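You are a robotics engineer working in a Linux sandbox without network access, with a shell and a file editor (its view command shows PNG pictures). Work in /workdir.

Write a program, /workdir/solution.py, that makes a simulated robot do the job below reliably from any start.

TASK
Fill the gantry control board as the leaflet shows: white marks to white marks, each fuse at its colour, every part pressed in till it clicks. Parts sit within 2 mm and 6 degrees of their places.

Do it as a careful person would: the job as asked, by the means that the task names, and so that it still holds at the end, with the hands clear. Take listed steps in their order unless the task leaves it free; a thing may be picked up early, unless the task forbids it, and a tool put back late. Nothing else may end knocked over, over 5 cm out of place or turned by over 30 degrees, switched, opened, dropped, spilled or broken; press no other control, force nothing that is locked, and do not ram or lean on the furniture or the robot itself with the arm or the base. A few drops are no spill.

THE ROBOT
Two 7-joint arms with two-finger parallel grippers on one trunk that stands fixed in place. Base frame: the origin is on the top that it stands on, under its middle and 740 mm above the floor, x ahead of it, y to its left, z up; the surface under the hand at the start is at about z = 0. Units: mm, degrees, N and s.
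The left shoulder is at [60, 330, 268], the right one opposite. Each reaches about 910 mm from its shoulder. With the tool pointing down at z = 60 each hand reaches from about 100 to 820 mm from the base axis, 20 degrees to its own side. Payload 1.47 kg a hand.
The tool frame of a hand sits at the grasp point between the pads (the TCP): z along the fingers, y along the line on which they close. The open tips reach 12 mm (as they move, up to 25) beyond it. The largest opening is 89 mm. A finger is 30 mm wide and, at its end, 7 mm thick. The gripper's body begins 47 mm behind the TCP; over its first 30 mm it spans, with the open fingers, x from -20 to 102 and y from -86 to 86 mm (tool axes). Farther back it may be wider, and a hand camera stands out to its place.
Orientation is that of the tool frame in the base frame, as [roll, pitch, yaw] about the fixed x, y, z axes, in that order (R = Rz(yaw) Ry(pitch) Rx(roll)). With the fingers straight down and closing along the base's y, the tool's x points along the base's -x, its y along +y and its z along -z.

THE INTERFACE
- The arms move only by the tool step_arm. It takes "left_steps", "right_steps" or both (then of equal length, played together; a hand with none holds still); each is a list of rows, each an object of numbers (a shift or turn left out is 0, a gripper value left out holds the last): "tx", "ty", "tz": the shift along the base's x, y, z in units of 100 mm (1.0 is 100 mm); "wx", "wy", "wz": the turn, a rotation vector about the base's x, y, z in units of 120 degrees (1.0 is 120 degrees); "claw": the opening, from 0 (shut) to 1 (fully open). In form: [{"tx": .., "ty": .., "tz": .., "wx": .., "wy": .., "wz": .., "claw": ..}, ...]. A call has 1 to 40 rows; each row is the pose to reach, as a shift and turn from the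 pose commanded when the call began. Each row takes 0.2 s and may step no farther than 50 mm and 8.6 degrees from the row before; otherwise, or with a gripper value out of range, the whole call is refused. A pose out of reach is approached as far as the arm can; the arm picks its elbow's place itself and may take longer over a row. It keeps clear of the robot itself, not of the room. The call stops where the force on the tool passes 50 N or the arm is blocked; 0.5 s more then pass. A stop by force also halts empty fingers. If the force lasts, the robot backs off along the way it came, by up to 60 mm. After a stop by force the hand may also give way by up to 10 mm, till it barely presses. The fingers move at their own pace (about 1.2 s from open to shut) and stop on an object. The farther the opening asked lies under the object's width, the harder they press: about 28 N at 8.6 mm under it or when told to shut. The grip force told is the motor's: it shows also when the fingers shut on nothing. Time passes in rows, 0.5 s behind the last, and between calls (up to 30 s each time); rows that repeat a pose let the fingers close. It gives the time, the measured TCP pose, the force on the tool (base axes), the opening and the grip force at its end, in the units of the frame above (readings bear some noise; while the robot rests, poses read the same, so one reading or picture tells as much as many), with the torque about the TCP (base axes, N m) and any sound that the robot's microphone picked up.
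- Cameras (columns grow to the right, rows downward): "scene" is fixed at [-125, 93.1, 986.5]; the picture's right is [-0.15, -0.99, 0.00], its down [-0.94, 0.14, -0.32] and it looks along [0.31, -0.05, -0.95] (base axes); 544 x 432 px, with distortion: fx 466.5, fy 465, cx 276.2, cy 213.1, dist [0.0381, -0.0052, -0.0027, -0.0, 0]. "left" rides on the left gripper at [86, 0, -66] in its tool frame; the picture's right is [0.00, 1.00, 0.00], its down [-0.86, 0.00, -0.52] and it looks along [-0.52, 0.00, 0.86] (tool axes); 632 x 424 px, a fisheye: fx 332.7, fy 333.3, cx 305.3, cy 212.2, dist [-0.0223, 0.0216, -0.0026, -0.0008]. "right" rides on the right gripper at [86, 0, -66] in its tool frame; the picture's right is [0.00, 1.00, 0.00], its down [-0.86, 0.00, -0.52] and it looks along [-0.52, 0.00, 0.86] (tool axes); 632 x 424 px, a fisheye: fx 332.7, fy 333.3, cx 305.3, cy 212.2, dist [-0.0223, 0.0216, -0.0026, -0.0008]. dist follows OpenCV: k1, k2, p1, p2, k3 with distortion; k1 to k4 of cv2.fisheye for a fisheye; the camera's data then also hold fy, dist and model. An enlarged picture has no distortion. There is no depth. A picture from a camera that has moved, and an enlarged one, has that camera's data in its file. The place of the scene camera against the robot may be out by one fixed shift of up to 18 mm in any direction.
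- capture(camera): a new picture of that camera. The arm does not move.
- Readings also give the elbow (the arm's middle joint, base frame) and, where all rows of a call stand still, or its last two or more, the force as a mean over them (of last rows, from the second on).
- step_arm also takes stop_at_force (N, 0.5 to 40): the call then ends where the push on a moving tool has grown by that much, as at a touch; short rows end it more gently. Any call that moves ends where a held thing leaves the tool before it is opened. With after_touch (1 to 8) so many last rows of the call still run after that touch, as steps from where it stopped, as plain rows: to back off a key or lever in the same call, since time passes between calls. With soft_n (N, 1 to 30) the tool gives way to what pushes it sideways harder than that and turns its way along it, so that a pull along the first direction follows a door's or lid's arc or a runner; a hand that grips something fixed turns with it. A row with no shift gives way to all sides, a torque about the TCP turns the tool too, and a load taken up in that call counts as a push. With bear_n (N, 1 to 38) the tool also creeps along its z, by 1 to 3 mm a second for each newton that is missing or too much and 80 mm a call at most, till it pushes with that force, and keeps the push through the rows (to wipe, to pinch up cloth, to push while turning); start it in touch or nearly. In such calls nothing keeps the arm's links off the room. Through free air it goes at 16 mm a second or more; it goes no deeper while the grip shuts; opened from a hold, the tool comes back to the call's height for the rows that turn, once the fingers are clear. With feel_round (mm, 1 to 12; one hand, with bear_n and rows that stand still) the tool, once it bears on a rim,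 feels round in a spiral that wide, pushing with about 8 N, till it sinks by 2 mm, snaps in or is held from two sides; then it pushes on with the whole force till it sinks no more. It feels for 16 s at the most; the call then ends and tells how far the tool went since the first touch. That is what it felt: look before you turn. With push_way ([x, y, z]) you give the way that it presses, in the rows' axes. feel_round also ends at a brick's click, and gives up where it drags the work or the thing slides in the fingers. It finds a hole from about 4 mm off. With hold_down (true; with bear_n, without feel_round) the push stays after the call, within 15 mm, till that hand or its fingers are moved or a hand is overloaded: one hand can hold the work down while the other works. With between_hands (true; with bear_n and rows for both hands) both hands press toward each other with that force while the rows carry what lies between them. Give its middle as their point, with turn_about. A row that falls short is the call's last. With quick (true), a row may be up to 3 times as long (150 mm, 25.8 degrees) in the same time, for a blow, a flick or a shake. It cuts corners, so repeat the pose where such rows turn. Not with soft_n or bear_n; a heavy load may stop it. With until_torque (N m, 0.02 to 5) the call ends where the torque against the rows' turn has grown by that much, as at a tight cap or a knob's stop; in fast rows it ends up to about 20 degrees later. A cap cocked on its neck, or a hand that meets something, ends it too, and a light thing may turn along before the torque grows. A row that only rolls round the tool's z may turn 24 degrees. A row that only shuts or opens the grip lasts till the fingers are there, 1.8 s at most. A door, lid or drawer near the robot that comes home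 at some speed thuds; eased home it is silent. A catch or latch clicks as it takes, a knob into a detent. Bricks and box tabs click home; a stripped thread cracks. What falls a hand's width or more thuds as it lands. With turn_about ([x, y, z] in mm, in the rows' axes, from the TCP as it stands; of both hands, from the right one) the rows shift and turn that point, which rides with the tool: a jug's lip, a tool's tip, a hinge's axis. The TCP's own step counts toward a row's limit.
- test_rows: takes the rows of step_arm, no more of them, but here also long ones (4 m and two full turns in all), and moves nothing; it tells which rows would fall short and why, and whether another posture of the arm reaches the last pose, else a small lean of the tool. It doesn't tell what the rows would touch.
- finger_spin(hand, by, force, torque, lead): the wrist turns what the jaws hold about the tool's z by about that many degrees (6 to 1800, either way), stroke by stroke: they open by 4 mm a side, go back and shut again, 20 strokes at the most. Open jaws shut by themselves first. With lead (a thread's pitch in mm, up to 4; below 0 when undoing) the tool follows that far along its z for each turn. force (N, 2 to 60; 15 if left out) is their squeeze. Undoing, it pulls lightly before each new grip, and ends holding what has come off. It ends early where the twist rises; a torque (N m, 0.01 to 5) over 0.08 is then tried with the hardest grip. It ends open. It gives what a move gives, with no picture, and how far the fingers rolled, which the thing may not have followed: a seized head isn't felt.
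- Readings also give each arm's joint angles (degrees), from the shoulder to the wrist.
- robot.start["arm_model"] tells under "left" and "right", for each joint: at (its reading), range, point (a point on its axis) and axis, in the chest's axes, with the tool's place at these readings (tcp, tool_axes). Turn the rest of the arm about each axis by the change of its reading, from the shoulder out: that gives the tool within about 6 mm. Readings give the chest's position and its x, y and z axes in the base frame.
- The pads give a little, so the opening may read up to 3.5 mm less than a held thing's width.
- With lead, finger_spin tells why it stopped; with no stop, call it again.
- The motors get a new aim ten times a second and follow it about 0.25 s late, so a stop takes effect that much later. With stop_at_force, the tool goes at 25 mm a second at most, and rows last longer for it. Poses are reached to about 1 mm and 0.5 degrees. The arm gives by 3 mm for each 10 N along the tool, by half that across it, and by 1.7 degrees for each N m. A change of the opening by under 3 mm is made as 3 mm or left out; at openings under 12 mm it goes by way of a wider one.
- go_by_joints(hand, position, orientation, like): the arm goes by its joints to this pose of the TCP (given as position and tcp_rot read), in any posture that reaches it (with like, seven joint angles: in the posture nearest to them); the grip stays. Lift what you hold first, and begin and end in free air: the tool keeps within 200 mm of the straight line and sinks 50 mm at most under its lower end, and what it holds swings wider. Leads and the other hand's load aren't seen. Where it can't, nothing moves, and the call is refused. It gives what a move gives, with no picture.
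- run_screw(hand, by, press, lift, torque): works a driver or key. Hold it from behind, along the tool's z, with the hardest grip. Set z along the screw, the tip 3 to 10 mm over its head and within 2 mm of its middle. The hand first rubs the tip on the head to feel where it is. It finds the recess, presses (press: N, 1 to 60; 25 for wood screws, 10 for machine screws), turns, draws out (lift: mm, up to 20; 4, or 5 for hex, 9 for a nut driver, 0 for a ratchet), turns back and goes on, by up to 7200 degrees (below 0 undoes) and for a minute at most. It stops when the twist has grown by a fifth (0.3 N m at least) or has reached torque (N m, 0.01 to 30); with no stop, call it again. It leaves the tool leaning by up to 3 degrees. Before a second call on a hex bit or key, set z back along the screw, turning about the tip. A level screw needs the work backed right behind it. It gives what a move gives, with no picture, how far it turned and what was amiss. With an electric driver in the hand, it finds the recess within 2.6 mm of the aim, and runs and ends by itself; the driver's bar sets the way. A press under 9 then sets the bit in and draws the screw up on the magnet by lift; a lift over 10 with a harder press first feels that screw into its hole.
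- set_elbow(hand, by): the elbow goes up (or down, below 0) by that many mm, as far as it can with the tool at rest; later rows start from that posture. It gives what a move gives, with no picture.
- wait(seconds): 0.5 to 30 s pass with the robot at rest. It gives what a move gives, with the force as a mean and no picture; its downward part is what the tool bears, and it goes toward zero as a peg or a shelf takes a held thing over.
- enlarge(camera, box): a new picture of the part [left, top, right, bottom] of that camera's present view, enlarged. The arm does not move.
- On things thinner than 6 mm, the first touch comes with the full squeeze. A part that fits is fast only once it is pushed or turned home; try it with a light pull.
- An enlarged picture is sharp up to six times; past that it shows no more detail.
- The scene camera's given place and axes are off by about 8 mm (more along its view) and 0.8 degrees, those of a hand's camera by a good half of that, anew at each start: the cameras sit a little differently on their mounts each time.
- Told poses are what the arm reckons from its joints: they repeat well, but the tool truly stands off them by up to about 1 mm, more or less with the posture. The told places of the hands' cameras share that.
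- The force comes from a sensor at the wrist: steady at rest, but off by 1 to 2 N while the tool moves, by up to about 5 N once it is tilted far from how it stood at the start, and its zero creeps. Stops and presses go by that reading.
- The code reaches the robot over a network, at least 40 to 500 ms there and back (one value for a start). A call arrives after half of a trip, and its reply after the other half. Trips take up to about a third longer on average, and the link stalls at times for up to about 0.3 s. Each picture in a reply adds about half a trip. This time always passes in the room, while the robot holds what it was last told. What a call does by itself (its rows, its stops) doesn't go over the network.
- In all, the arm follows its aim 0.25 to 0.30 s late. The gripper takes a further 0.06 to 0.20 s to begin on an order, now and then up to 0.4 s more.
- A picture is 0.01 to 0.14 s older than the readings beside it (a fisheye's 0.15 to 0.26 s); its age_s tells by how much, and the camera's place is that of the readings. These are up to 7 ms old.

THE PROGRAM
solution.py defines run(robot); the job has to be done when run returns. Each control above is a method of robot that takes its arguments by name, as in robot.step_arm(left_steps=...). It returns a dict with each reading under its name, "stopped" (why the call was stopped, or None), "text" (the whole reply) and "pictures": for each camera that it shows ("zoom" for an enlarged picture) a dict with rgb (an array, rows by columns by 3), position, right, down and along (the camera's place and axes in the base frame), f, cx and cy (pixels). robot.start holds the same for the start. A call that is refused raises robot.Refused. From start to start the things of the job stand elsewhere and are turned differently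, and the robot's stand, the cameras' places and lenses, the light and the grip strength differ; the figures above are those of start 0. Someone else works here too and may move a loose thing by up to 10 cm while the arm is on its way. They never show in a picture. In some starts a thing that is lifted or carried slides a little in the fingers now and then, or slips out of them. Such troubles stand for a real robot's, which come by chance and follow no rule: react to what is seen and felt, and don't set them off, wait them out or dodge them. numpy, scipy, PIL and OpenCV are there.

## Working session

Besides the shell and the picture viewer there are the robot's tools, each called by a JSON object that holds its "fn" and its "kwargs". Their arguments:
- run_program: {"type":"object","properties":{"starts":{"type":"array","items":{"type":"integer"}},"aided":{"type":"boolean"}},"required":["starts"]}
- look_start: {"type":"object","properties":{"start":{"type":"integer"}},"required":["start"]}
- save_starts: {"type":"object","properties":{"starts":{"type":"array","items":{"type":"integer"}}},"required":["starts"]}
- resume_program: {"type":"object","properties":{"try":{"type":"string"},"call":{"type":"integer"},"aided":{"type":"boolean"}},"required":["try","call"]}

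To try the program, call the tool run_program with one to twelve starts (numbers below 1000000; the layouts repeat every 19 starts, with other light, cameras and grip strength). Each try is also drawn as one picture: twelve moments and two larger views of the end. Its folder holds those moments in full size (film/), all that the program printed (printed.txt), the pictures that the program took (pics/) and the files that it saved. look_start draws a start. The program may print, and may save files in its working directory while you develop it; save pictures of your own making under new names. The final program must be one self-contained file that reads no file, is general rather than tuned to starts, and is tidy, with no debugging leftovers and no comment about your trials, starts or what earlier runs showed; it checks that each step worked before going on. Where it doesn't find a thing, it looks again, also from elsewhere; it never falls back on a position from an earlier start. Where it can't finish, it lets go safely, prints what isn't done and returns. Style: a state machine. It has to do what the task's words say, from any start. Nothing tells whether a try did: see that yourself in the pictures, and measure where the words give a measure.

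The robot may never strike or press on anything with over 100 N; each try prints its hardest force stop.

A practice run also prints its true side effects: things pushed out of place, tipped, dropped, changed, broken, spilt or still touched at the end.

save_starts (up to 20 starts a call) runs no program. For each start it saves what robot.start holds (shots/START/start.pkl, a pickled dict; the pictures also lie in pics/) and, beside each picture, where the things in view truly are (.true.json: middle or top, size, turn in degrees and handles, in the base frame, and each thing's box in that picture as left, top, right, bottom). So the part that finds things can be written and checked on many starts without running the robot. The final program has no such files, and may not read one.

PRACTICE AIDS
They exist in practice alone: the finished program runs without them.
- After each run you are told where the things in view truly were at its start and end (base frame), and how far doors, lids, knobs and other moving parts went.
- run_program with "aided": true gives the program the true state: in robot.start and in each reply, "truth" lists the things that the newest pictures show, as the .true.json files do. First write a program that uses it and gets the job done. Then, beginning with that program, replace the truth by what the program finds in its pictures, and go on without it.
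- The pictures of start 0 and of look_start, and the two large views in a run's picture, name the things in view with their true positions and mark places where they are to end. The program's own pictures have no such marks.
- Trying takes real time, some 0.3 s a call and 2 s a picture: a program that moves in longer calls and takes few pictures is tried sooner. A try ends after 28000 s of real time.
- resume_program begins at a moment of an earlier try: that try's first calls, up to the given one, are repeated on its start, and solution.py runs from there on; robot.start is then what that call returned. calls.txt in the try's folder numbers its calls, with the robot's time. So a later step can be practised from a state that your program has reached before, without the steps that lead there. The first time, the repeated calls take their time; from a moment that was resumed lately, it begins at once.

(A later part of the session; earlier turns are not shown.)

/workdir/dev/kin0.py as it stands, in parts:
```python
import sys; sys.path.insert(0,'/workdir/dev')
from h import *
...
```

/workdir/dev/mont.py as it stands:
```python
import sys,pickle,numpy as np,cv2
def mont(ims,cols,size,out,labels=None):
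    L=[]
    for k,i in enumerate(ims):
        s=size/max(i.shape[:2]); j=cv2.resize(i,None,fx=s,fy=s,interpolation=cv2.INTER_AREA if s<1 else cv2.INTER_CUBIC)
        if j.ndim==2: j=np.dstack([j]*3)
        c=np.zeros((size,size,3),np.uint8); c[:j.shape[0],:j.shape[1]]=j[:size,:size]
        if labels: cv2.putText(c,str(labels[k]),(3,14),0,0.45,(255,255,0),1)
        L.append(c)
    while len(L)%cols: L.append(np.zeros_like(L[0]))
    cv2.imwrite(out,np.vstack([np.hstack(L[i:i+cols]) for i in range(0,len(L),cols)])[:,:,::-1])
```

{"fn": "run_program", "kwargs": {"starts": [4], "aided": true}}

```text
start 4: the program ran to its end; ended at 50 s after 29 calls; force stops 0; side effects: none; picture: runs/007_start4/film.png
truly, at the start (base frame, mm): purple stepper driver middle [368.0, 275.0, 12.0], turned -123.0 degrees; green terminal block middle [449.0, -266.0, 12.0], turned 97.0 degrees; purple stepper driver middle [424.0, 258.0, 12.0], turned 77.0 degrees; green terminal block middle [403.0, -23.0, 7.0], turned 89.0 degrees; purple stepper driver middle [167.0, 234.0, 12.0], turned 119.0 degrees; green terminal block middle [426.0, -159.0, 12.0], turned -113.0 degrees; red fuse middle [132.0, 13.0, 3.0], turned 177.0 degrees; blue fuse middle [246.0, -140.0, 3.0], turned 121.0 degrees; yellow fuse middle [153.0, -71.0, 3.0], turned -120.0 degrees; black relay middle [301.0, 215.0, 18.0], turned 177.0 degrees; black relay middle [239.0, 209.0, 18.0], turned -5.0 degrees; blue processor module middle [483.0, 329.0, 10.0], turned 140.0 degrees; brown capacitor middle [438.0, -80.0, 9.0], turned 39.0 degrees; control board leaflet middle [577.0, 33.0, 133.0], turned -90.0 degrees; pink parts holder middle [335.0, -195.0, 8.0], turned -90.0 degrees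; dark output flange middle [302.0, 550.0, 26.0], turned -80.0 degrees
truly, at the end (base frame, mm): purple stepper driver middle [368.0, 275.0, 12.0], turned -123.0 degrees; green terminal block middle [449.0, -266.0, 12.0], turned 97.0 degrees; purple stepper driver middle [424.0, 258.0, 12.0], turned 77.0 degrees; green terminal block middle [403.0, -23.0, 7.0], turned 89.0 degrees; purple stepper driver middle [167.0, 234.0, 12.0], turned 119.0 degrees; green terminal block middle [426.0, -159.0, 12.0], turned -113.0 degrees; red fuse middle [132.0, 13.0, 3.0], turned 177.0 degrees; blue fuse middle [246.0, -140.0, 3.0], turned 121.0 degrees; yellow fuse middle [153.0, -71.0, 3.0], turned -120.0 degrees; black relay middle [301.0, 215.0, 18.0], turned 177.0 degrees; black relay middle [239.0, 209.0, 18.0], turned -5.0 degrees; blue processor module middle [483.0, 329.0, 10.0], turned 140.0 degrees; brown capacitor middle [438.0, -80.0, 9.0], turned 39.0 degrees; white puzzle piece middle [380.0, -368.0, 16.0], turned 96.0 degrees; pink parts holder middle [335.0, -195.0, 8.0], turned -90.0 degrees; pink puzzle piece middle [340.0, -475.0, 16.0], turned 176.0 degrees
248.6] [180.0, 0.3, 90.0] [147.2, -59.4, -65.5, 122.0, -51.6, 91.5, -173.4] [287.8, 420.0, 436.0] [-0.2, -0.1, 0.2] 19.2 8.7
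 right 20.7 [300.0, -25.0, 200.1] [45.4, -90.0, -135.2] [5.6, -4.6, 9.6, 163.9, 104.3, 85.6, -160.0] [87.1, -318.8, 564.1] [-0.8, 0.4, -0.5] 19.2 8.7
every row is in reach
 left 22.0 [299.7, -2.8, 243.3] [179.9, -0.2, 90.0] [147.6, -59.1, -66.3, 122.2, -51.8, 91.2, -173.2] [288.9, 418.1, 437.0] [0.1, 0.0, 0.0] 19.2 9.2
 right 22.0 [299.9, -25.0, 200.1] [-134.0, -90.0, 44.2] [5.6, -4.6, 9.6, 163.9, 104.3, 85.6, -160.0] [87.1, -318.8, 564.1] [-0.7, 0.4, -0.5] 19.2 9.2
every row is in reach
 left 23.2 [300.1, -1.7, 241.4] [180.0, -0.2, 90.0] [147.4, -59.3, -66.4, 122.6, -52.0, 91.0, -173.2] [289.0, 419.0, 436.2] [0.1, 0.0, 0.2] 19.2 9.7
 right 23.2 [299.9, -25.0, 200.1] [-134.2, -90.0, 44.4] [5.6, -4.6, 9.6, 163.9, 104.3, 85.6, -160.0] [87.1, -318.8, 564.1] [-0.8, 0.4, -0.6] 19.2 9.7
 left 26.1 [300.8, 150.2, 319.7] [-179.9, -0.1, 90.2] [131.7, -77.5, -42.9, 127.0, -47.7, 116.3, -175.4] [271.9, 513.8, 369.0] [0.1, 0.1, 0.1] 19.2 13.1
ik [-18.7  -5.7  34.  164.1 105.3  87.6  20.7] 1.1448503948871714e-05
gj right 30.4 [299.8, -25.0, 200.1] [-36.9, 89.7, 53.0] [-11.0, -5.1, 26.2, 164.1, 105.1, 87.0, 20.1] [84.9, -310.8, 563.9] [-0.4, 0.4, -0.2] 19.2 14.7
 right 33.6 [300.1, -100.4, 200.1] [-179.8, -0.3, -90.2] [-24.1, -50.7, 56.8, 142.8, 41.6, 75.5, 97.7] [-112.0, -205.0, 475.8] [0.0, 0.3, 0.0] 19.2 16.5
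 right 36.9 [300.3, -99.7, 99.9] [179.9, -0.1, 180.0] [-36.4, -65.0, 76.7, 148.8, 65.9, 75.4, 174.9] [-118.8, -134.0, 402.8] [-0.2, 0.0, 0.2] 19.2 18.2
 right 37.6 [300.1, -87.0, 99.5] [179.9, 0.0, -179.9] [-37.5, -68.4, 77.6, 146.9, 68.0, 78.5, 175.3] [-121.9, -126.0, 386.9] [-0.2, 0.3, 0.2] 19.2 18.9
 right 38.8 [249.8, -150.0, 100.2] [179.8, 0.0, -179.9] [-23.1, -73.6, 68.7, 161.8, 65.1, 80.9, 173.9] [-173.8, -177.2, 369.0] [-0.1, 0.1, -0.2] 19.2 19.5
 right 42.2 [249.9, -150.4, 99.9] [179.8, 0.2, -90.4] [-15.7, -58.8, 63.7, 163.2, 56.5, 67.4, 91.0] [-157.0, -220.1, 440.0] [0.1, 0.3, -0.1] 19.2 21.0
 right 45.4 [250.3, -149.7, 100.6] [-179.6, 0.0, -0.8] [-3.6, -44.9, 52.8, 165.1, 43.8, 54.8, 11.4] [-121.1, -277.1, 498.0] [0.0, 0.2, 0.2] 19.2 23.2
 right 47.0 [149.6, -50.3, 99.2] [179.8, -0.1, -0.9] [9.0, -48.7, 66.8, 157.9, 52.6, 60.0, 33.6] [-151.1, -314.9, 476.9] [0.0, -0.3, 0.2] 19.2 24.1
 right 49.7 [450.7, -300.0, 100.1] [179.9, -0.1, -0.9] [-48.7, -4.4, 53.4, 143.4, 5.5, 39.3, 1.3] [97.2, -309.2, 562.9] [-0.1, 0.2, 0.2] 19.2 25.6
```

```bash
cd /workdir; cat runs/007_start4/printed.txt
```

```text
 left 1.4 [349.5, 400.6, 350.2] [-180.0, 0.4, -179.9] [-110.2, 64.9, 138.8, 124.1, -39.5, 108.7, -145.5] [6.8, 575.0, 427.9] [0.0, 0.5, 0.1] 88.8 0.6
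 right 2.9 [379.9, -160.8, 330.1] [179.9, 0.0, -179.9] [6.1, -24.1, 17.4, 122.4, 7.1, 80.7, -159.2] [-14.9, -322.0, 555.9] [-0.2, 0.5, 0.0] 88.8 1.2
ik [   2.6   -4.8   12.6  164.1  104.6   85.6 -159.8] 1.95407926756955e-05
gj right 5.6 [300.1, -25.2, 200.1] [-157.1, -90.0, 67.3] [5.5, -4.6, 9.5, 163.9, 104.3, 85.6, -159.9] [87.1, -318.8, 564.1] [-0.9, 0.5, -0.5] 88.8 2.3
9.1]
right_position: [300.1, -25.2, 200.1]
right_tcp_rot: [-157.1, -90.0, 67.3]
right_ft_force: [-0.9, 0.5, -0.5]
right_wrist_torque: [0.07, 0.0, -0.14]
right_gripper_width: 88.8
right_grip_force: 0.0
right_joint angles: [5.5, -4.6, 9.5, 163.9, 104.3, 85.6, -159.9]
right_elbow: [87.1, -318.8, 564.1]
chest position: [-0.1, -0.0, 268.1]
chest axes: [[1.0, 0.0, 0.0], [0.0, 1.0, 0.0], [0.0, 0.0, 1.0]]
ik [ 149.3  -55.9  -59.7  112.1  -46.6  100.1 -175. ] 0.00541855461844291
gj left 11.5 [300.1, 0.2, 319.6] [180.0, -0.2, 90.0] [149.0, -55.3, -59.9, 112.1, -46.2, 99.8, -175.4] [277.1, 407.2, 456.9] [0.1, 0.1, 0.1] 88.8 4.8
every row is in reach
 left 18.2 [300.7, -2.0, 269.4] [180.0, -0.2, 90.0] [148.1, -58.2, -63.9, 119.0, -49.9, 94.4, -173.9] [285.9, 414.8, 441.9] [0.3, 0.3, 0.2] 19.2 7.6
 right 18.2 [300.0, -25.0, 200.1] [-133.5, -90.0, 43.7] [5.6, -4.6, 9.6, 163.9, 104.3, 85.6, -160.0] [87.1, -318.8, 564.1] [-0.7, 0.5, -0.6] 19.2 7.6
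every row is in reach
 left 19.5 [299.6, -1.6, 255.0] [180.0, -0.2, 90.0] [147.6, -58.8, -65.0, 121.0, -50.9, 92.7, -173.5] [286.8, 418.0, 439.0] [0.1, -0.1, 0.2] 19.2 8.1
 right 19.5 [299.9, -25.0, 200.1] [-134.3, -90.0, 44.5] [5.6, -4.6, 9.6, 163.9, 104.3, 85.6, -160.0] [87.1, -318.8, 564.1] [-0.8, 0.6, -0.6] 19.2 8.1
every row is in reach
 left 20.7 [300.8, -1.8, 248.6] [180.0, 0.3, 90.0] [147.2, -59.4, -65.5, 122.0, -51.6, 91.5, -173.4] [287.8, 420.0, 436.0] [-0.2, -0.1, 0.2] 19.2 8.7
 right 20.7 [300.0, -25.0, 200.1] [45.4, -90.0, -135.2] [5.6, -4.6, 9.6, 163.9, 104.3, 85.6, -160.0] [87.1, -318.8, 564.1] [-0.8, 0.4, -0.5] 19.2 8.7
every row is in reach
 left 22.0 [299.7, -2.8, 243.3] [179.9, -0.2, 90.0] [147.6, -59.1, -66.3, 122.2, -51.8, 91.2, -173.2] [288.9, 418.1, 437.0] [0.1, 0.0, 0.0] 19.2 9.2
 right 22.0 [299.9, -25.0, 200.1] [-134.0, -90.0, 44.2] [5.6, -4.6, 9.6, 163.9, 104.3, 85.6, -160.0] [87.1, -318.8, 564.1] [-0.7, 0.4, -0.5] 19.2 9.2
every row is in reach
 left 23.2 [300.1, -1.7, 241.4] [180.0, -0.2, 90.0] [147.4, -59.3, -66.4, 122.6, -52.0, 91.0, -173.2] [289.0, 419.0, 436.2] [0.1, 0.0, 0.2] 19.2 9.7
 right 23.2 [299.9, -25.0, 200.1] [-134.2, -90.0, 44.4] [5.6, -4.6, 9.6, 163.9, 104.3, 85.6, -160.0] [87.1, -318.8, 564.1] [-0.8, 0.4, -0.6] 19.2 9.7
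 left 26.1 [300.8, 150.2, 319.7] [-179.9, -0.1, 90.2] [131.7, -77.5, -42.9, 127.0, -47.7, 116.3, -175.4] [271.9, 513.8, 369.0] [0.1, 0.1, 0.1] 19.2 13.1
ik [-18.7  -5.7  34.  164.1 105.3  87.6  20.7] 1.1448503948871714e-05
gj right 30.4 [299.8, -25.0, 200.1] [-36.9, 89.7, 53.0] [-11.0, -5.1, 26.2, 164.1, 105.1, 87.0, 20.1] [84.9, -310.8, 563.9] [-0.4, 0.4, -0.2] 19.2 14.7
 right 33.6 [300.1, -100.4, 200.1] [-179.8, -0.3, -90.2] [-24.1, -50.7, 56.8, 142.8, 41.6, 75.5, 97.7] [-112.0, -205.0, 475.8] [0.0, 0.3, 0.0] 19.2 16.5
 right 36.9 [300.3, -99.7, 99.9] [179.9, -0.1, 180.0] [-36.4, -65.0, 76.7, 148.8, 65.9, 75.4, 174.9] [-118.8, -134.0, 402.8] [-0.2, 0.0, 0.2] 19.2 18.2
 right 37.6 [300.1, -87.0, 99.5] [179.9, 0.0, -179.9] [-37.5, -68.4, 77.6, 146.9, 68.0, 78.5, 175.3] [-121.9, -126.0, 386.9] [-0.2, 0.3, 0.2] 19.2 18.9
 right 38.8 [249.8, -150.0, 100.2] [179.8, 0.0, -179.9] [-23.1, -73.6, 68.7, 161.8, 65.1, 80.9, 173.9] [-173.8, -177.2, 369.0] [-0.1, 0.1, -0.2] 19.2 19.5
 right 42.2 [249.9, -150.4, 99.9] [179.8, 0.2, -90.4] [-15.7, -58.8, 63.7, 163.2, 56.5, 67.4, 91.0] [-157.0, -220.1, 440.0] [0.1, 0.3, -0.1] 19.2 21.0
 right 45.4 [250.3, -149.7, 100.6] [-179.6, 0.0, -0.8] [-3.6, -44.9, 52.8, 165.1, 43.8, 54.8, 11.4] [-121.1, -277.1, 498.0] [0.0, 0.2, 0.2] 19.2 23.2
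 right 47.0 [149.6, -50.3, 99.2] [179.8, -0.1, -0.9] [9.0, -48.7, 66.8, 157.9, 52.6, 60.0, 33.6] [-151.1, -314.9, 476.9] [0.0, -0.3, 0.2] 19.2 24.1
 right 49.7 [450.7, -300.0, 100.1] [179.9, -0.1, -0.9] [-48.7, -4.4, 53.4, 143.4, 5.5, 39.3, 1.3] [97.2, -309.2, 562.9] [-0.1, 0.2, 0.2] 19.2 25.6
```

```bash
mkdir -p /workdir/src; cd /workdir; cat > src/a_geometry.py <<'E'
"""Fill the gantry control board as its leaflet shows.

Parts are found by colour and measured by fitting their shapes to the edges in
the hand cameras' pictures. A part that lies on its side is passed from hand to
hand, so that every part goes into its socket from straight above. Lengths are
in mm, angles in degrees unless a name says otherwise, poses are 4 x 4 matrices.
"""
import itertools
import warnings
from dataclasses import dataclass, field

import cv2
import numpy as np
from scipy.optimize import least_squares
from scipy.spatial.transform import Rotation

X, Y, Z = np.eye(3)


# ---------------------------------------------------------------- geometry

def unit(v):
    v = np.asarray(v, float)
    return v / np.maximum(np.linalg.norm(v, axis=-1, keepdims=True), 1e-12)


def norm(v):
    return float(np.linalg.norm(v))


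def frame(rotation=None, position=(0, 0, 0)):
    pose = np.eye(4)
    if rotation is not None:
        pose[:3, :3] = rotation
    pose[:3, 3] = position
    return pose


def shift(x=0.0, y=0.0, z=0.0):
    return frame(None, (x, y, z))


def turn(axis, degrees):
    return frame(cv2.Rodrigues(unit(axis) * np.radians(degrees))[0])


def axes(x, z, position=(0, 0, 0)):
    """The pose with this z axis and its x axis as near to x as can be."""
    z = unit(z)
    y = unit(np.cross(z, x))
    return frame(np.column_stack([np.cross(y, z), y, z]), position)


def inverse(pose):
    return frame(pose[:3, :3].T, -pose[:3, :3].T @ pose[:3, 3])


def apply(pose, points):
    return np.asarray(points, float) @ pose[:3, :3].T + pose[:3, 3]


def squared_up(matrix):
    left, _, right = np.linalg.svd(matrix)
    return left @ right


def twist(step):
    """A pose from three shifts and a rotation vector in degrees."""
    return frame(cv2.Rodrigues(np.radians(step[3:6]))[0], step[:3])


def untwist(pose):
    return np.r_[pose[:3, 3], Rotation.from_matrix(pose[:3, :3]).as_rotvec(degrees=True)]


def gap(a, b):
    """How far two poses are apart, in mm and in degrees."""
    step = untwist(inverse(a) @ b)
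    return norm(step[:3]), norm(step[3:])


def moved(pose, by):
    """The pose shifted along the base's axes."""
    return frame(None, by) @ pose


def placed(pose, position):
    return frame(pose[:3, :3], position)


def heading(v):
    return float(np.degrees(np.arctan2(v[1], v[0])))


def level(degrees):
    return np.array([np.cos(np.radians(degrees)), np.sin(np.radians(degrees)), 0.0])


def lean(v):
    """The angle between a direction and straight up."""
    return float(np.degrees(np.arccos(np.clip(unit(v)[2], -1, 1))))


def wrap(degrees):
    return (degrees + 180.0) % 360.0 - 180.0
E
cat > src/b_shape.py <<'E'


# ------------------------------------------------------------------ shapes

class Shape:
    """Convex solids and flat marks, with points along their edges and faces."""

    def __init__(self):
        self.lines, self.faces, self.solids, self.corners = [], [], [], []

    def prism(self, colour, outline, bottom, top, radius=0.0, smooth=False, foot=True):
        """An upright solid on a counter-clockwise outline. Its edges are rounded
        by radius; those of a smooth one show only in its silhouette."""
        outline = np.asarray(outline, float)
        low = np.c_[outline, np.full(len(outline), bottom)]
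        high = np.c_[outline, np.full(len(outline), top)]
        walls = unit(np.cross(np.roll(low, -1, 0) - low, Z))
        for i, wall in enumerate(walls):
            j = (i + 1) % len(walls)
            self.lines.append((high[i], high[j], wall, Z, radius, SHARP))
            self.lines.append((low[i], high[i], wall, walls[i - 1], 0.0 if smooth else radius,
                               SMOOTH if smooth else SHARP))
            if foot:
                self.lines.append((low[i], low[j], wall, -Z, radius, SHARP))
            self.faces.append((np.array([low[i], low[j], high[j], high[i]]), wall, colour))
        self.faces += [(high, Z, colour), (low, -Z, colour)]
        normals = np.vstack([walls, Z, -Z])
        self.solids.append((normals, np.r_[(walls * low).sum(1), top, -bottom] - 0.45 * radius))
        self.corners.append(np.vstack([low, high]))
        return self

    def box(self, colour, x, y, z, **options):
        return self.prism(colour, [(x[0], y[0]), (x[1], y[0]), (x[1], y[1]), (x[0], y[1])], *z, **options)

    def cylinder(self, colour, radius, z, at=(0, 0), sides=24, **options):
        outline = [radius * level(a)[:2] + at for a in np.arange(sides) * 360 / sides]
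        return self.prism(colour, outline, *z, smooth=True, **options)

    def patch(self, colour, corners, normal, outlined=(0, 1, 2, 3)):
        """A flat mark that lies on a face."""
        corners, normal = np.asarray(corners, float), np.asarray(normal, float)
        kind = {'white': BRIGHT, 'black': DARK}.get(colour, PAINT)
        for i in outlined:
            a, b = corners[i], corners[(i + 1) % len(corners)]
            out = unit(np.cross(b - a, normal))
            self.lines.append((a, b, normal, out * np.sign(out @ (a - corners.mean(0))), 0.0, kind))
        self.faces.append((corners + 0.05 * normal, normal, colour + ' mark'))
        return self

    def mark(self, colour, x, y, z, facing=1):
        """A rectangular mark; one of x, y and z is a number, the others are spans."""
        spans = [x, y, z]
        flat = next(i for i in range(3) if np.isscalar(spans[i]))
        a, b = (i for i in range(3) if i != flat)
        corners = np.full((4, 3), float(spans[flat]))
        corners[:, a] = np.array(spans[a])[[0, 1, 1, 0]]
        corners[:, b] = np.array(spans[b])[[0, 0, 1, 1]]
        return self.patch(colour, corners, facing * np.eye(3)[flat])

    def finish(self, spacing=1.0):
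        """Lay out the sample points."""
        a, b, first, second, radius, kind = (np.array(column) for column in zip(*self.lines))
        length = np.linalg.norm(b - a, axis=1)
        count = np.maximum(1, (length / spacing - 0.7).astype(int))
        self.line = np.repeat(np.arange(len(a)), count)
        self.share = np.concatenate([(np.arange(n) + 1.0) / (n + 1) for n in count])
        self.points = a[self.line] + (b - a)[self.line] * self.share[:, None]
        self.tangent = unit(b - a)[self.line]
        self.first, self.second = first[self.line], second[self.line]
        self.radius, self.kind = radius[self.line], kind[self.line]
        self.normals = np.vstack([normals for normals, _ in self.solids])
        self.offsets = np.concatenate([offsets for _, offsets in self.solids])
        self.starts = np.cumsum([0] + [len(offsets) for _, offsets in self.solids[:-1]])
        self.hull = np.vstack(self.corners)
        self.low, self.high = self.hull.min(0), self.hull.max(0)
        self.middle = (self.low + self.high) / 2
        return self

    def hides(self, points, eye):
        """Which of these points the solids hide from an eye (all in the shape's frame)."""
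        rays = unit(eye - points)
        depth = (self.offsets - 0.05 - points @ self.normals.T).astype(np.float32)
        slope = (rays @ self.normals.T).astype(np.float32)
        slope[np.abs(slope) < 1e-6] = 1e-6
        reach = depth / slope
        enter = np.maximum.reduceat(np.where(slope < 0, reach, 0), self.starts, axis=1)
        leave = np.minimum.reduceat(np.where(slope > 0, reach, np.inf), self.starts, axis=1)
        return (np.maximum(enter, 0) + 0.1 < leave).any(1)

    def edges_from(self, eye):
        """The edge samples that show from an eye: their numbers, places and weights."""
        rays = unit(eye - self.points)
        first, second = (self.first * rays).sum(1), (self.second * rays).sum(1)
        painted = self.kind >= PAINT
        outline = (first > 0) != (second > 0)
        crease = (first > 0.1) & (second > 0.1) & (self.kind == SHARP)
        index = np.flatnonzero(np.where(painted, first > 0.2, outline | crease))
        corner = (self.first + self.second)[index]
        side = unit(np.cross(self.tangent[index], rays[index]))
        side *= np.sign((side * corner).sum(1))[:, None]
        side[crease[index]] = unit(corner[crease[index]])
        points = self.points[index] + self.radius[index, None] * (side - corner)
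        weight = np.where(crease[index], np.where(self.radius[index] > 0, 0.15, 0.5), 1.0)
        free = ~self.hides(points, eye)
        return index[free], points[free], weight[free]


SHARP, SMOOTH, PAINT, BRIGHT, DARK = range(5)


def about(width, middle=0.0):
    return middle - width / 2, middle + width / 2
E
cat > src/d_vision.py <<'E'


# ------------------------------------------------------------------ vision

class View:
    """An undistorted picture with its camera's pose in the base frame."""

    def __init__(self, picture, camera, blockers=()):
        self.rgb = picture['rgb']
        self.f, self.centre = picture['f'], np.array([picture['cx'], picture['cy']])
        self.camera = camera
        self.blockers = list(blockers)
        self.size = np.array(self.rgb.shape[1::-1])
        self.smooth = cv2.GaussianBlur(self.rgb.astype(np.float32), (0, 0), 0.8)

    @property
    def eye(self):
        return self.camera[:3, 3]

    def project(self, points):
        local = apply(inverse(self.camera), points)
        return self.f * local[..., :2] / np.maximum(local[..., 2:], 1e-3) + self.centre

    def rays(self, pixels):
        flat = (np.asarray(pixels, float) - self.centre) / self.f
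        return np.concatenate([flat, np.ones_like(flat[..., :1])], -1) @ self.camera[:3, :3].T

    def at_height(self, pixels, z):
        rays = self.rays(pixels)
        return self.eye + rays * (z - self.eye[2]) / np.minimum(rays[..., 2:], -1e-3)

    def scale(self, point):
        """Pixels for each mm at this point."""
        return self.f / max(apply(inverse(self.camera), point)[2], 1.0)

    def shows(self, points, margin=3):
        """Which points lie in the picture with nothing known in front of them."""
        pixels = self.project(points)
        seen = ((pixels > margin) & (pixels < self.size - 1 - margin)).all(1)
        for shape, pose in self.blockers:
            if seen.any():
                back = inverse(pose)
                seen[seen] = ~shape.hides(apply(back, points[seen]), apply(back, self.eye))
        return seen

    def sample(self, image, pixels):
        return cv2.remap(image, pixels.astype(np.float32), None, cv2.INTER_LINEAR,
                         borderMode=cv2.BORDER_REPLICATE)


def told_camera(picture):
    rotation = np.column_stack([picture['right'], picture['down'], picture['along']])
    return frame(squared_up(rotation), picture['position'])


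class Edges:
    """A shape's edge samples in one view, each with the picture's edges that cross its normal."""

    def __init__(self, view, shape, pose, reach):
        index, points, weight = shape.edges_from(apply(inverse(pose), view.eye))
        seen = view.shows(apply(pose, points))
        self.view, self.index, self.points, self.weight = view, index[seen], points[seen], weight[seen]
        self.scale = view.scale(apply(pose, self.points.mean(0) if seen.any() else shape.middle))
        if not seen.any():
            return
        world = apply(pose, self.points)
        self.pixels = view.project(world)
        along = unit(view.project(world + 0.1 * shape.tangent[self.index] @ pose[:3, :3].T) - self.pixels)
        self.normal = along[:, ::-1] * (1, -1)
        outward = view.project(world + 0.1 * shape.second[self.index] @ pose[:3, :3].T) - self.pixels
        self.normal *= np.where((self.normal * outward).sum(1) < 0, -1, 1)[:, None]
        half = int(np.ceil(reach * self.scale)) + 3
        steps = np.arange(-half, half + 1)
        line = self.pixels[:, None] + steps[:, None] * self.normal[:, None]
        profile = sum(view.sample(view.smooth, line + aside * along[:, None]) for aside in (-1.5, 0, 1.5)) / 3
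        slope = (profile[:, 2:] - profile[:, :-2]) / 2
        strength = np.linalg.norm(slope, axis=2)
        kind, rising = shape.kind[self.index, None], slope.sum(2) > 0
        wrong_way = ((kind == BRIGHT) & rising) | ((kind == DARK) & ~rising)
        before, here, after = strength[:, :-2], strength[:, 1:-1], strength[:, 2:]
        peak = (here > before) & (here >= after) & (here > 2.0) & ~wrong_way[:, 1:-1]
        self.offsets = steps[2:-2] + 0.5 * (before - after) / np.minimum(before - 2 * here + after, -1e-6)
        relative = here / np.maximum((here * peak).max(1, keepdims=True), 1e-6)
        self.quality = peak * np.minimum(here / 6.0, 1.0) * np.minimum(0.25 + 1.5 * relative, 1.0)

    def match(self, pose, width):
        """For each sample at this pose: how far off its best edge lies (mm), and that match's worth."""
        now = ((self.view.project(apply(pose, self.points)) - self.pixels) * self.normal).sum(1)
        error = (self.offsets - now[:, None]) / self.scale
        worth = self.quality / (1 + (error / max(width, 0.6 / self.scale)) ** 2) ** 2
        best = (np.arange(len(error)), worth.argmax(1))
        return error[best], worth[best]

    def slopes(self, pose):
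        """How each sample moves along its normal (mm) with a twist of the shape in its own frame."""
        to_camera = inverse(self.view.camera) @ pose
        local = apply(to_camera, self.points)
        pull = np.c_[self.normal, -(self.normal * local[:, :2]).sum(1) / local[:, 2]]
        pull = (pull * self.view.f / local[:, 2:] / self.scale) @ to_camera[:3, :3]
        return np.c_[pull, np.radians(np.cross(self.points, pull))]


@dataclass
class Fit:
    pose: np.ndarray
    support: float
    information: np.ndarray
    count: int


def fit_edges(views, shape, pose, stiffness, reaches=(2.5, 1.2, 0.5), anchor=None):
    """Move a shape till its edges lie on those of the pictures. The stiffness
    (6 x 6, in the shape's frame) ties it to the anchor, by default its first pose."""
    anchor = pose if anchor is None else anchor
    information, support, count = np.zeros((6, 6)), 0.0, 0
    for reach in reaches:
        found = [edges for edges in (Edges(view, shape, pose, reach) for view in views) if len(edges.index)]
        count = sum(len(edges.index) for edges in found)
        if count < 12:
            return Fit(pose, 0.0, information, count)
        for width in reach * np.array([0.8, 0.55, 0.4, 0.3]):
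            information, push = np.zeros((6, 6)), np.zeros(6)
            for edges in found:
                error, worth = edges.match(pose, width)
                slopes = edges.slopes(pose)
                weighted = slopes.T * (worth * edges.weight / (0.1 + 0.6 * width) ** 2)
                information += weighted @ slopes
                push += weighted @ error
            astray = untwist(inverse(anchor) @ pose)
            pose = pose @ twist(np.linalg.solve(information + stiffness, push - stiffness @ astray))
        support = (sum(edges.match(pose, 0.45)[1] @ edges.weight for edges in found)
                   / sum(edges.weight.sum() for edges in found))
    return Fit(pose, support, information, count)


def spring(shifts, turns, pose=None):
    """The stiffness that allows these shifts (mm) and turns (degrees), given along
    the axes of a frame in which the shape has this pose."""
    stiffness = np.diag(1.0 / np.r_[np.broadcast_to(shifts, 3), np.broadcast_to(turns, 3)] ** 2)
    both = np.kron(np.eye(2), np.eye(3) if pose is None else pose[:3, :3])
    return both.T @ stiffness @ both
E
cat > dev/lib.py <<'E'
import glob,sys,pickle,os
sys.path.insert(0,'/workdir/dev')
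for _f in sorted(glob.glob('/workdir/src/*.py')): exec(compile(open(_f).read(),_f,'exec'))
from mont import mont
np.set_printoptions(suppress=True,precision=2,linewidth=170)
def draw(view,shape,pose,im=None,col=(255,255,0),gam=.7):
    if im is None: im=(255*(view.rgb/255.)**gam).astype('u1')
    i,p,w=shape.edges_from(apply(inverse(pose),view.eye)); P=apply(pose,p); s=view.shows(P)
    for u in view.project(P[s]): cv2.circle(im,tuple(np.round(u*16).astype(int).tolist()),int(16*1.3),col,-1,cv2.LINE_AA,4)
    return im
E
cat > dev/fitdims.py <<'E'
from lib import *
def fit_dims(make,P,free,views,poses,rounds=(1.5,1.0,.6,.4,.3),spacing=1.0,st=None):
    P=dict(P); poses=list(poses)
    for reach in rounds:
        sh=make(P).finish(spacing); n=len(free); N=n+6*len(views)
        for k,v in enumerate(views): poses[k]=fit_edges([v],sh,poses[k],spring(3,3) if st is None else st,(reach*1.5,reach)).pose
        def pts(Q):
            s=make(Q); a=np.array([l[0] for l in s.lines]);b=np.array([l[1] for l in s.lines]); return a[sh.line]+(b-a)[sh.line]*sh.share[:,None]
        D=np.stack([(pts({**P,k:P[k]+.01})-sh.points)/.01 for k in free],-1)
        H=np.eye(N)*1e-6;g=np.zeros(N); H[:n,:n]+=np.eye(n)/1.5**2
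        for k,v in enumerate(views):
            e=Edges(v,sh,poses[k],reach)
            if len(e.index)<10: H[n+6*k:n+6*k+6,n+6*k:n+6*k+6]+=np.eye(6); continue
            err,w=e.match(poses[k],reach*.5); S=e.slopes(poses[k]); J=np.zeros((len(err),N))
            J[:,:n]=np.einsum('ij,ijk->ik',S[:,:3],D[e.index]); J[:,n+6*k:n+6*k+6]=S
            W=J.T*(w*e.weight/.15**2); H+=W@J; g+=W@err
            H[n+6*k:n+6*k+6,n+6*k:n+6*k+6]+=spring(2,1) if st is None else st
        d=np.linalg.solve(H,g); sd=np.sqrt(np.diag(np.linalg.inv(H)))
        for i,k in enumerate(free): P[k]+=d[i]
        for k in range(len(views)): poses[k]=poses[k]@twist(d[n+6*k:n+6*k+6])
    print('  '.join(f'{k}={P[k]:.2f}({sd[i]:.2f})' for i,k in enumerate(free)))
    return P,poses
E
cat > dev/fb.py <<'E'
from fitdims import *
L=[l for l in pickle.load(open('/workdir/runs/005_start4/log.pkl','rb')) if l[0]=='board']
off=twist(np.array([-0.68,3.09,-0.87,-0.46,0.09,-0.17]))
views=[View(l[3],told_camera(l[3])@off) for l in L]
P=dict(z=12.5,L=160,W=238.7,ox=0,oy=0,mx=56,dx=5.5,rx=-48,fx=-50,cx=32,cy=-54,px=21,py=-98,y0=85,dy=48,ry=88,rdy=52,fy=-14,fdy=30,
 mh=9,ml=13,mw=24,dh=8,dl=25,dw=21,rh=10,rl=30,fh=10,fl=22,fw=8,ch=7,cr=10,ph=8,pl=46,pw=21,
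 mm=11,dm=17,rm=19.3,pm=27.5,cm=15,fm=15.8,kw=21,kt=3.5,fkw=14,fkt=4.3,ckw=14.3,ckt=3,my0=85,
 rs=8.4,rs2=8.4,rs3=8.4,rs4=8.4,rsl=6.6,rsw=1.2,ds=7.5,dsl=20,dsw=2,ps=7.5,psl=40,fs=4.7,fsl=5.8,fsw=1.2)
def make(p):
    s=Shape(); z=p['z']; g=type('o',(),p)
    s.box('green',about(g.L,g.ox),about(g.W,g.oy),(z-1.6,z),foot=False)
    for i in range(3):
        y=g.my0-i*g.dy
        s.box('green',about(g.ml,g.mx),about(g.mw,y),(z,z+g.mh),foot=False).mark('white',about(g.kt,g.mx-g.mm),about(g.kw,y),z)
        y=g.y0-i*g.dy
        s.box('black',about(g.dl,g.dx),about(g.dw,y),(z,z+g.dh),foot=False).mark('white',about(g.kt,g.dx-g.dm),about(g.kw,y),z)
        y=g.fy-i*g.fdy
        s.box('black',about(g.fl,g.fx),about(g.fw,y),(z,z+g.fh),foot=False).mark('red',about(g.fkt,g.fx-g.fm),about(g.fkw,y),z)
        for k in (-1,1): s.mark('black',about(g.fsl,g.fx+k*g.fs),about(g.fsw,y),z+g.fh-.5)
    for i in range(2):
        y=g.ry-i*g.rdy
        s.box('white',about(g.rl,g.rx),about(g.rl,y),(z,z+g.rh),foot=False).mark('white',about(g.kt,g.rx-g.rm),about(g.kw,y),z)
    s.cylinder('white',g.cr,(z,z+g.ch),(g.cx,g.cy),foot=False).mark('white',about(g.ckw,g.cx),about(g.ckt,g.cy-g.cm),z)
    s.box('black',about(g.pl,g.px),about(g.pw,g.py),(z,z+g.ph),foot=False).mark('white',about(g.kt,g.px-g.pm),about(g.kw,g.py),z)
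    return s
free=[k for k in P if k not in('z','dx','y0','dy','rs','rs2','rs3','rs4','rsl','rsw','ds','dsl','dsw','ps','psl','fs','fsl','fsw')]
T=shift(294,39.4,0)@turn(Z,.35)
P,poses=fit_dims(make,P,free,views,[T]*len(views),rounds=(2,1.5,1,.7,.5,.4,.3),spacing=1.5)
sh=make(P).finish(1.5)
for k,T in enumerate(poses): print(untwist(T),end='\n' if k%2 else ' ')
mont([draw(views[k],sh,poses[k])[::-1,::-1] for k in (4,7,13,18)],2,632,'/workdir/viz/a.png')
E
cd dev; python3 fb.py
```

```text
L=159.84(0.05)  W=239.68(0.05)  ox=-0.57(0.02)  oy=-0.02(0.02)  mx=55.45(0.02)  rx=-48.56(0.02)  fx=-50.46(0.02)  cx=31.45(0.02)  cy=-53.96(0.02)  px=21.46(0.02)  py=-97.96(0.03)  ry=88.04(0.02)  rdy=52.02(0.02)  fy=-13.95(0.02)  fdy=30.02(0.01)  mh=9.74(0.03)  ml=12.99(0.02)  mw=23.93(0.02)  dh=7.68(0.03)  dl=25.09(0.02)  dw=21.08(0.02)  rh=11.68(0.03)  rl=29.97(0.01)  fh=8.20(0.04)  fl=22.04(0.03)  fw=9.12(0.02)  ch=8.73(0.05)  cr=10.40(0.01)  ph=7.76(0.03)  pl=46.06(0.03)  pw=21.00(0.02)  mm=10.95(0.02)  dm=17.02(0.01)  rm=19.61(0.01)  pm=27.60(0.02)  cm=15.04(0.02)  fm=16.19(0.02)  kw=21.21(0.03)  kt=3.56(0.01)  fkw=14.20(0.05)  fkt=4.53(0.02)  ckw=14.40(0.09)  ckt=3.17(0.02)  my0=84.99(0.01)
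[295.06  39.7   -1.76   0.17  -0.18   0.11] [294.32  39.44  -2.11   0.04  -0.09   0.16]
[294.03  39.47  -2.66   0.23  -0.09   0.14] [294.3   39.59  -2.1    0.05  -0.08   0.18]
[295.03  39.97  -1.95  -0.02   0.14   0.12] [294.96  39.84  -2.21  -0.08   0.2    0.09]
[294.97  39.97  -2.16  -0.07   0.07   0.15] [294.9   39.97  -2.    -0.08   0.18   0.12]
[294.89  39.04  -2.03   0.12   0.17   0.29] [295.11  38.92  -2.26   0.01   0.02   0.21]
[294.86  38.93  -1.69  -0.22   0.09   0.16] [294.92  39.04  -1.95   0.08   0.01   0.19]
[295.78  39.47  -2.3    0.01  -0.01   0.1 ] [295.76  39.32  -2.18  -0.02   0.02   0.1 ]
[295.85  39.55  -2.19  -0.01  -0.04   0.13] [295.77  39.42  -2.11   0.    -0.05   0.15]
[294.58  39.87  -1.92  -0.19  -0.12   0.1 ] [294.53  40.11  -1.74  -0.1    0.02   0.18]
[294.59  40.31  -1.92  -0.08  -0.04   0.15] [294.76  40.26  -1.69  -0.22  -0.35   0.21]
[294.19  39.75  -1.78   0.06  -0.41   0.21] [294.16  39.76  -1.69   0.18  -0.25   0.26]
[294.03  39.65  -2.3    0.21  -0.2    0.2 ] [294.18  39.61  -2.04   0.04  -0.21   0.26]
```

View /workdir/viz/a.png

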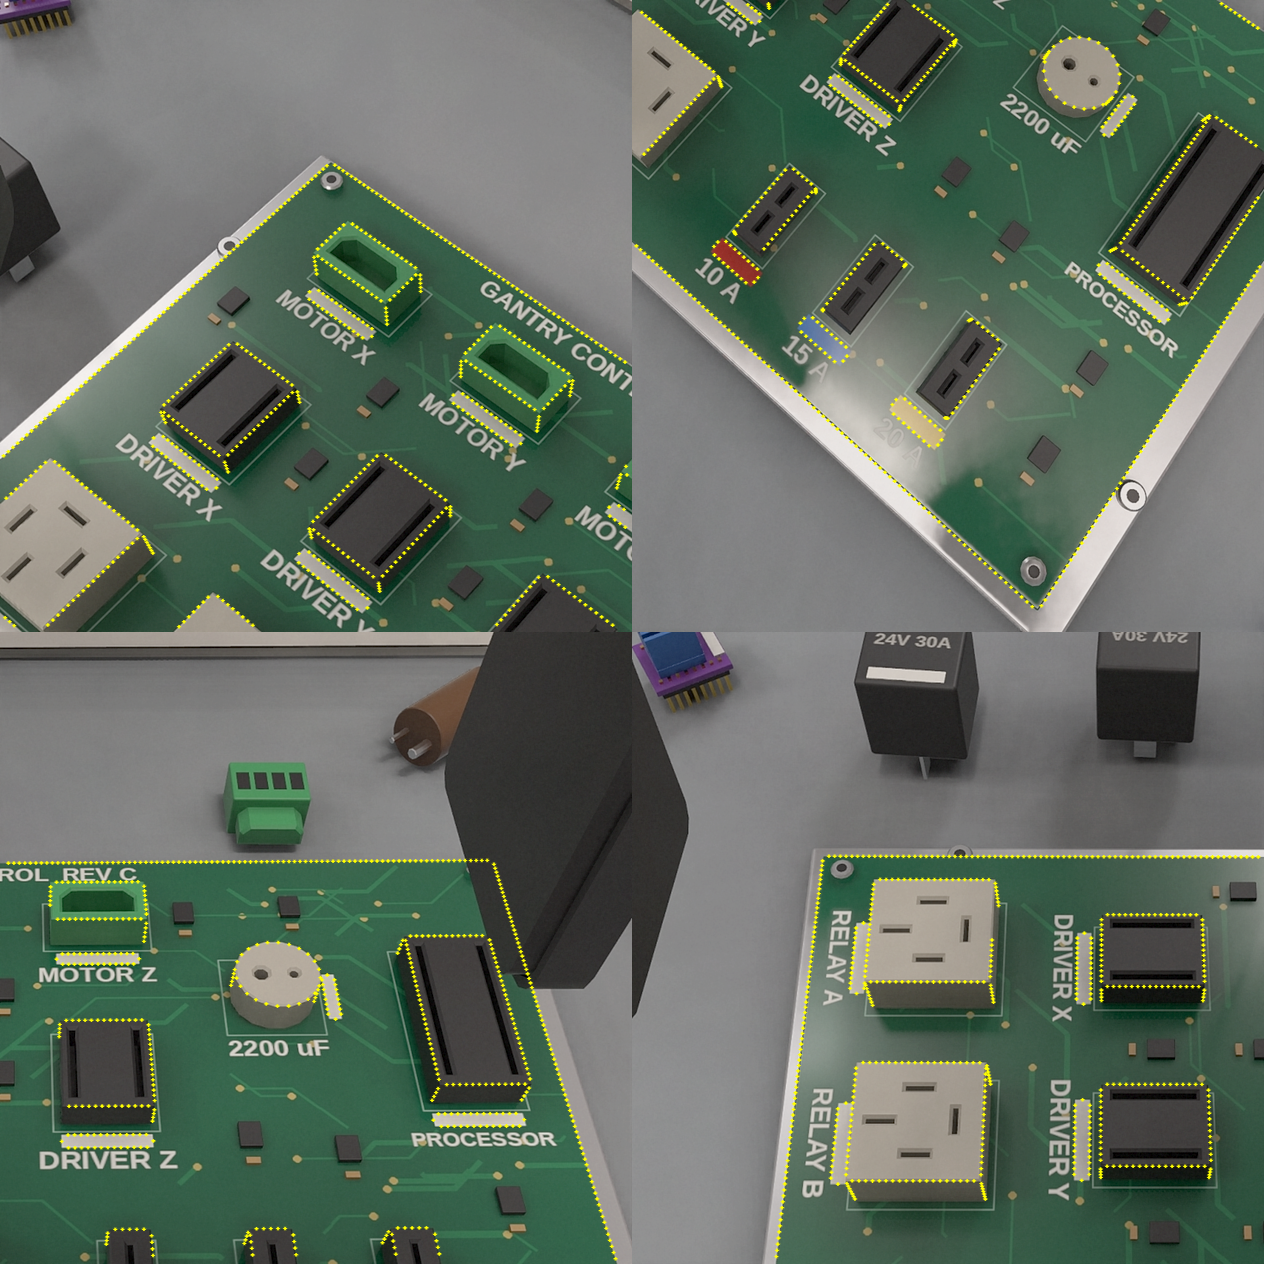

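```bash
cd /workdir/dev; sed -i 's/fh=10,fl=22,fw=8/fh=12,fl=22,fw=8/; s/^P=dict(z=12.5/P=dict(z=10.6/; s/mh=9,/mh=9.7,/; s/rh=10,/rh=11.7,/; s/ch=7,/ch=8.7,/' fb.py
sed -i 's/^mont.*//; s/^for k,T in.*//' fb.py
cat >> fb.py <<'E'
def ortho(v,T,c,z,half,S=12):
    n=int(2*half*S); a=(n/2-np.arange(n))/S; gx,gy=np.meshgrid(c[0]+a,c[1]+a,indexing='ij')
    u=v.project(apply(T,np.c_[gx.ravel(),gy.ravel(),np.full(n*n,z)])).reshape(n,n,2)
    o=v.sample(v.rgb,u); o=(255*(o/255.)**.55).astype('u1')
    for k in range(-int(half),int(half)+1):
        j=int(round(n/2-k*S)); l=10 if k%5==0 else 4
        cv2.line(o,(j,0),(j,l),(255,255,0)); cv2.line(o,(0,j),(l,j),(255,255,0))
    return o
z=P['z']
ims=[ortho(views[2],poses[2],(-48.5,88),z+11.7,17),ortho(views[3],poses[3],(-50.5,-44),z+P['fh'],17),ortho(views[1],poses[1],(31.5,-54),z+8.7,17),ortho(views[0],poses[0],(55.5,37),z+9.7,17),ortho(views[0],poses[0],(5.5,85),z+7.7,17),ortho(views[1],poses[1],(11.5,-98),z+7.7,17)]
mont(ims,3,408,'/workdir/viz/a.png')
E
python3 fb.py
cat > fp.py <<'E'
from fitdims import *
L=pickle.load(open('/workdir/runs/005_start4/log.pkl','rb'))
off={'right':twist(np.array([-0.68,3.09,-0.87,-0.46,0.09,-0.17])),'left':np.eye(4)}
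def V(t): return [View(l[3],told_camera(l[3])@off[l[1]]) for l in L if l[0]==t]
def term(p):
    g=type('o',(),p); s=Shape()
    s.box('green',about(13),about(22),(0,g.h),radius=.7)
    a,b,c=g.pl/2,g.pw/2,g.c
    s.prism('green',[(-a+g.px,-b),(a-c+g.px,-b),(a+g.px,-b+c),(a+g.px,b-c),(a-c+g.px,b),(-a+g.px,b)],g.h-24,0)
    s.mark('white',(g.m0,g.m1),about(g.mw),g.h).mark('white',-6.5,about(g.mw),(g.s0,g.s1),-1)
    for i in range(4):
        y=(i-1.5)*g.pitch
        s.mark('black',(g.k0,g.k1),about(g.kw,y),g.h).mark('black',6.5,about(g.kw,y),(g.w0,g.w1))
    return s
PT=dict(h=15,pl=7,pw=18,c=2.2,px=0,m0=-5.8,m1=-3.6,mw=19,s0=11,s1=14.2,pitch=5,k0=2.5,k1=5.5,kw=3.6,w0=3.5,w1=10.5)
def fuse(p):
    g=type('o',(),p); s=Shape(); s.box('blue',about(g.w),about(g.t),(0,g.h),radius=.5)
    for k in (-1,1): s.box('metal',about(g.bw,k*g.bx),about(.7),(-g.bl,0))
    return s
PF=dict(w=19,t=5,h=13,bw=5.2,bx=4.6,bl=7)
def cap(p):
    g=type('o',(),p); s=Shape(); s.cylinder('brown',g.r,(0,g.h),sides=36)
    s.cylinder('metal',g.r1,(-g.l,0),(0,g.y1),sides=8).cylinder('metal',g.r2,(-g.l,0),(0,-g.y2),sides=8)
    return s
PC=dict(r=9,h=31,r1=1.4,r2=.8,l=8,y1=4,y2=4)
def drv(p):
    g=type('o',(),p); s=Shape(); s.box('purple',about(g.l,g.ox),about(g.w),(g.z0,g.z1))
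    s.box('blue',about(g.hl,g.hx),about(g.hw),(g.z1,g.h)).mark('white',(g.m0,g.m1),about(g.mw),g.z1)
    for k in (-1,1): s.box('gold',about(g.pl),about(.7,k*g.py),(-6,0))
    return s
PD=dict(l=23,ox=0,w=20,z0=2.4,z1=4,hl=13,hx=1,hw=12,h=17,m0=-10.5,m1=-7.5,mw=12,pl=18.5,py=7.5)
def rel(p):
    g=type('o',(),p); s=Shape(); s.box('black',about(g.w),about(g.w),(0,g.h),radius=1.2).mark('white',(g.m0,g.m1),about(g.mw),g.h)
    for k in (-1,1): s.box('metal',about(6.3),about(.8,k*g.by),(g.h-35,0))
    s.box('metal',about(.8,g.bx),about(6.3),(g.h-35,0)).box('metal',about(6.3,-g.bx2),about(.8),(g.h-35,0))
    return s
PR=dict(w=27,h=26,m0=-12,m1=-8,mw=20,by=8.4,bx=8.4,bx2=8.4)
def proc(p):
    g=type('o',(),p); s=Shape(); s.box('blue',about(g.l),about(g.w),(g.z0,g.z1))
    s.box('metal',about(g.hl,g.hx),about(g.hw),(g.z1,g.h),radius=.5).mark('white',(g.m0,g.m1),about(g.mw),g.z1)
    s.box('metal',(g.u0,g.u1),about(g.uw),(g.z1,g.uh),radius=.8)
    for k in (-1,1): s.box('gold',about(g.pl),about(.7,k*g.py),(-6,0))
    return s
PP=dict(l=50,w=22,z0=2.4,z1=4,hl=26,hx=-1,hw=12,h=13,m0=-24,m1=-21,mw=12,u0=18,u1=24.5,uw=8,uh=7,pl=39,py=7.5)
def up(x,y,z,yaw): return shift(x,y,z)@turn(Z,yaw)
jobs=[('term',term,PT,[('term',up(426,-159,9,-23)),('tlie',shift(403,-23,6.5)@turn(Z,180)@turn(Y,-90)@shift(0,0,-3))]),
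('fuse',fuse,PF,[('fuse',shift(246,-140,2.5)@turn(Z,121)@axes(Y,X)@shift(0,0,-3))]),
('cap',cap,PC,[('cap',shift(438,-80,9)@turn(Z,-51)@turn(Y,90)@turn(Z,180)@turn(X,0)@turn(Z,-20)@shift(0,0,-11.5))]),
('drv',drv,PD,[('drv',up(368,275,6,-33))]),('relay',rel,PR,[('relay',up(301,215,9,-93))]),('proc',proc,PP,[('proc',up(483,329,6,230))])]
ims=[]
for name,mk,P,sets in jobs:
    views=[];poses=[]; sh=mk(P).finish(.7)
    for t,T in sets:
        for v in V(t)[:4]:
            best=max((fit_edges([v],sh,moved(T,d),spring([3,3,3],2),(2,1,.5)) for d in [np.array([a,b,0]) for a in (-4,-2,0,2,4) for b in (-4,-2,0,2,4)]),key=lambda f:f.support)
            views.append(v);poses.append(best.pose)
    print(name); free=[k for k in P if (name,k) not in (('drv','z1'),('drv','ox'),('proc','z1'),('fuse','w'),('cap','r'),('relay','w'),('drv','l'),('proc','l'))]
    P,poses=fit_dims(mk,P,free,views,poses,rounds=(1.2,.8,.6,.4,.3,.3),spacing=.7)
    sh=mk(P).finish(.7)
    sel=(1,3,5) if name=='term' else (0,2,3) if name=='cap' else (1,3)
    ims+=[draw(views[k],sh,poses[k])[::-1,::-1][90:540,90:540] for k in sel]
mont(ims,5,340,'/workdir/viz/b.png')
E
python3 fp.py
```

```text
L=159.85(0.05)  W=239.69(0.05)  ox=-0.57(0.02)  oy=-0.02(0.02)  mx=55.46(0.02)  rx=-48.56(0.02)  fx=-50.47(0.02)  cx=31.45(0.02)  cy=-53.96(0.03)  px=21.47(0.02)  py=-97.97(0.03)  ry=88.03(0.02)  rdy=52.02(0.02)  fy=-13.93(0.02)  fdy=30.04(0.01)  mh=9.75(0.03)  ml=12.99(0.02)  mw=23.93(0.02)  dh=7.68(0.03)  dl=25.09(0.02)  dw=21.08(0.02)  rh=11.68(0.03)  rl=29.97(0.01)  fh=8.34(0.05)  fl=22.05(0.03)  fw=9.04(0.02)  ch=8.73(0.05)  cr=10.40(0.01)  ph=7.76(0.03)  pl=46.06(0.03)  pw=21.00(0.02)  mm=10.95(0.02)  dm=17.02(0.01)  rm=19.61(0.01)  pm=27.60(0.02)  cm=15.04(0.02)  fm=16.19(0.02)  kw=21.21(0.03)  kt=3.56(0.01)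  fkw=14.20(0.05)  fkt=4.53(0.02)  ckw=14.40(0.09)  ckt=3.17(0.02)  my0=84.99(0.01)
term
h=15.85(0.02)  pl=6.60(0.07)  pw=18.15(0.04)  c=2.52(0.03)  px=0.25(0.04)  m0=-5.87(0.03)  m1=-3.73(0.03)  mw=19.18(0.07)  s0=10.55(0.05)  s1=14.95(0.05)  pitch=5.09(0.01)  k0=3.04(0.03)  k1=5.61(0.03)  kw=3.75(0.02)  w0=3.99(0.04)  w1=11.04(0.03)
fuse
t=5.66(0.06)  h=12.89(0.04)  bw=5.46(0.04)  bx=4.78(0.02)  bl=6.94(0.04)
cap
h=30.95(0.05)  r1=1.17(0.02)  r2=0.69(0.03)  l=7.35(0.07)  y1=3.93(0.04)  y2=3.96(0.04)
drv
w=20.26(0.04)  z0=2.44(0.04)  hl=13.79(0.05)  hx=1.47(0.04)  hw=12.27(0.03)  h=16.77(0.06)  m0=-10.70(0.04)  m1=-7.41(0.04)  mw=11.72(0.11)  pl=18.93(0.12)  py=7.61(0.03)
relay
h=24.98(0.04)  m0=-11.91(0.02)  m1=-8.11(0.02)  mw=20.23(0.08)  by=8.41(0.05)  bx=8.40(1.50)  bx2=8.58(0.05)
proc
w=22.18(0.03)  z0=2.56(0.03)  hl=25.97(0.03)  hx=-1.00(0.03)  hw=12.01(0.03)  h=12.88(0.03)  m0=-24.34(0.03)  m1=-20.84(0.03)  mw=11.80(0.11)  u0=18.37(0.04)  u1=24.66(0.03)  uw=7.67(0.06)  uh=7.60(0.06)  pl=39.09(0.06)  py=7.71(0.03)
```

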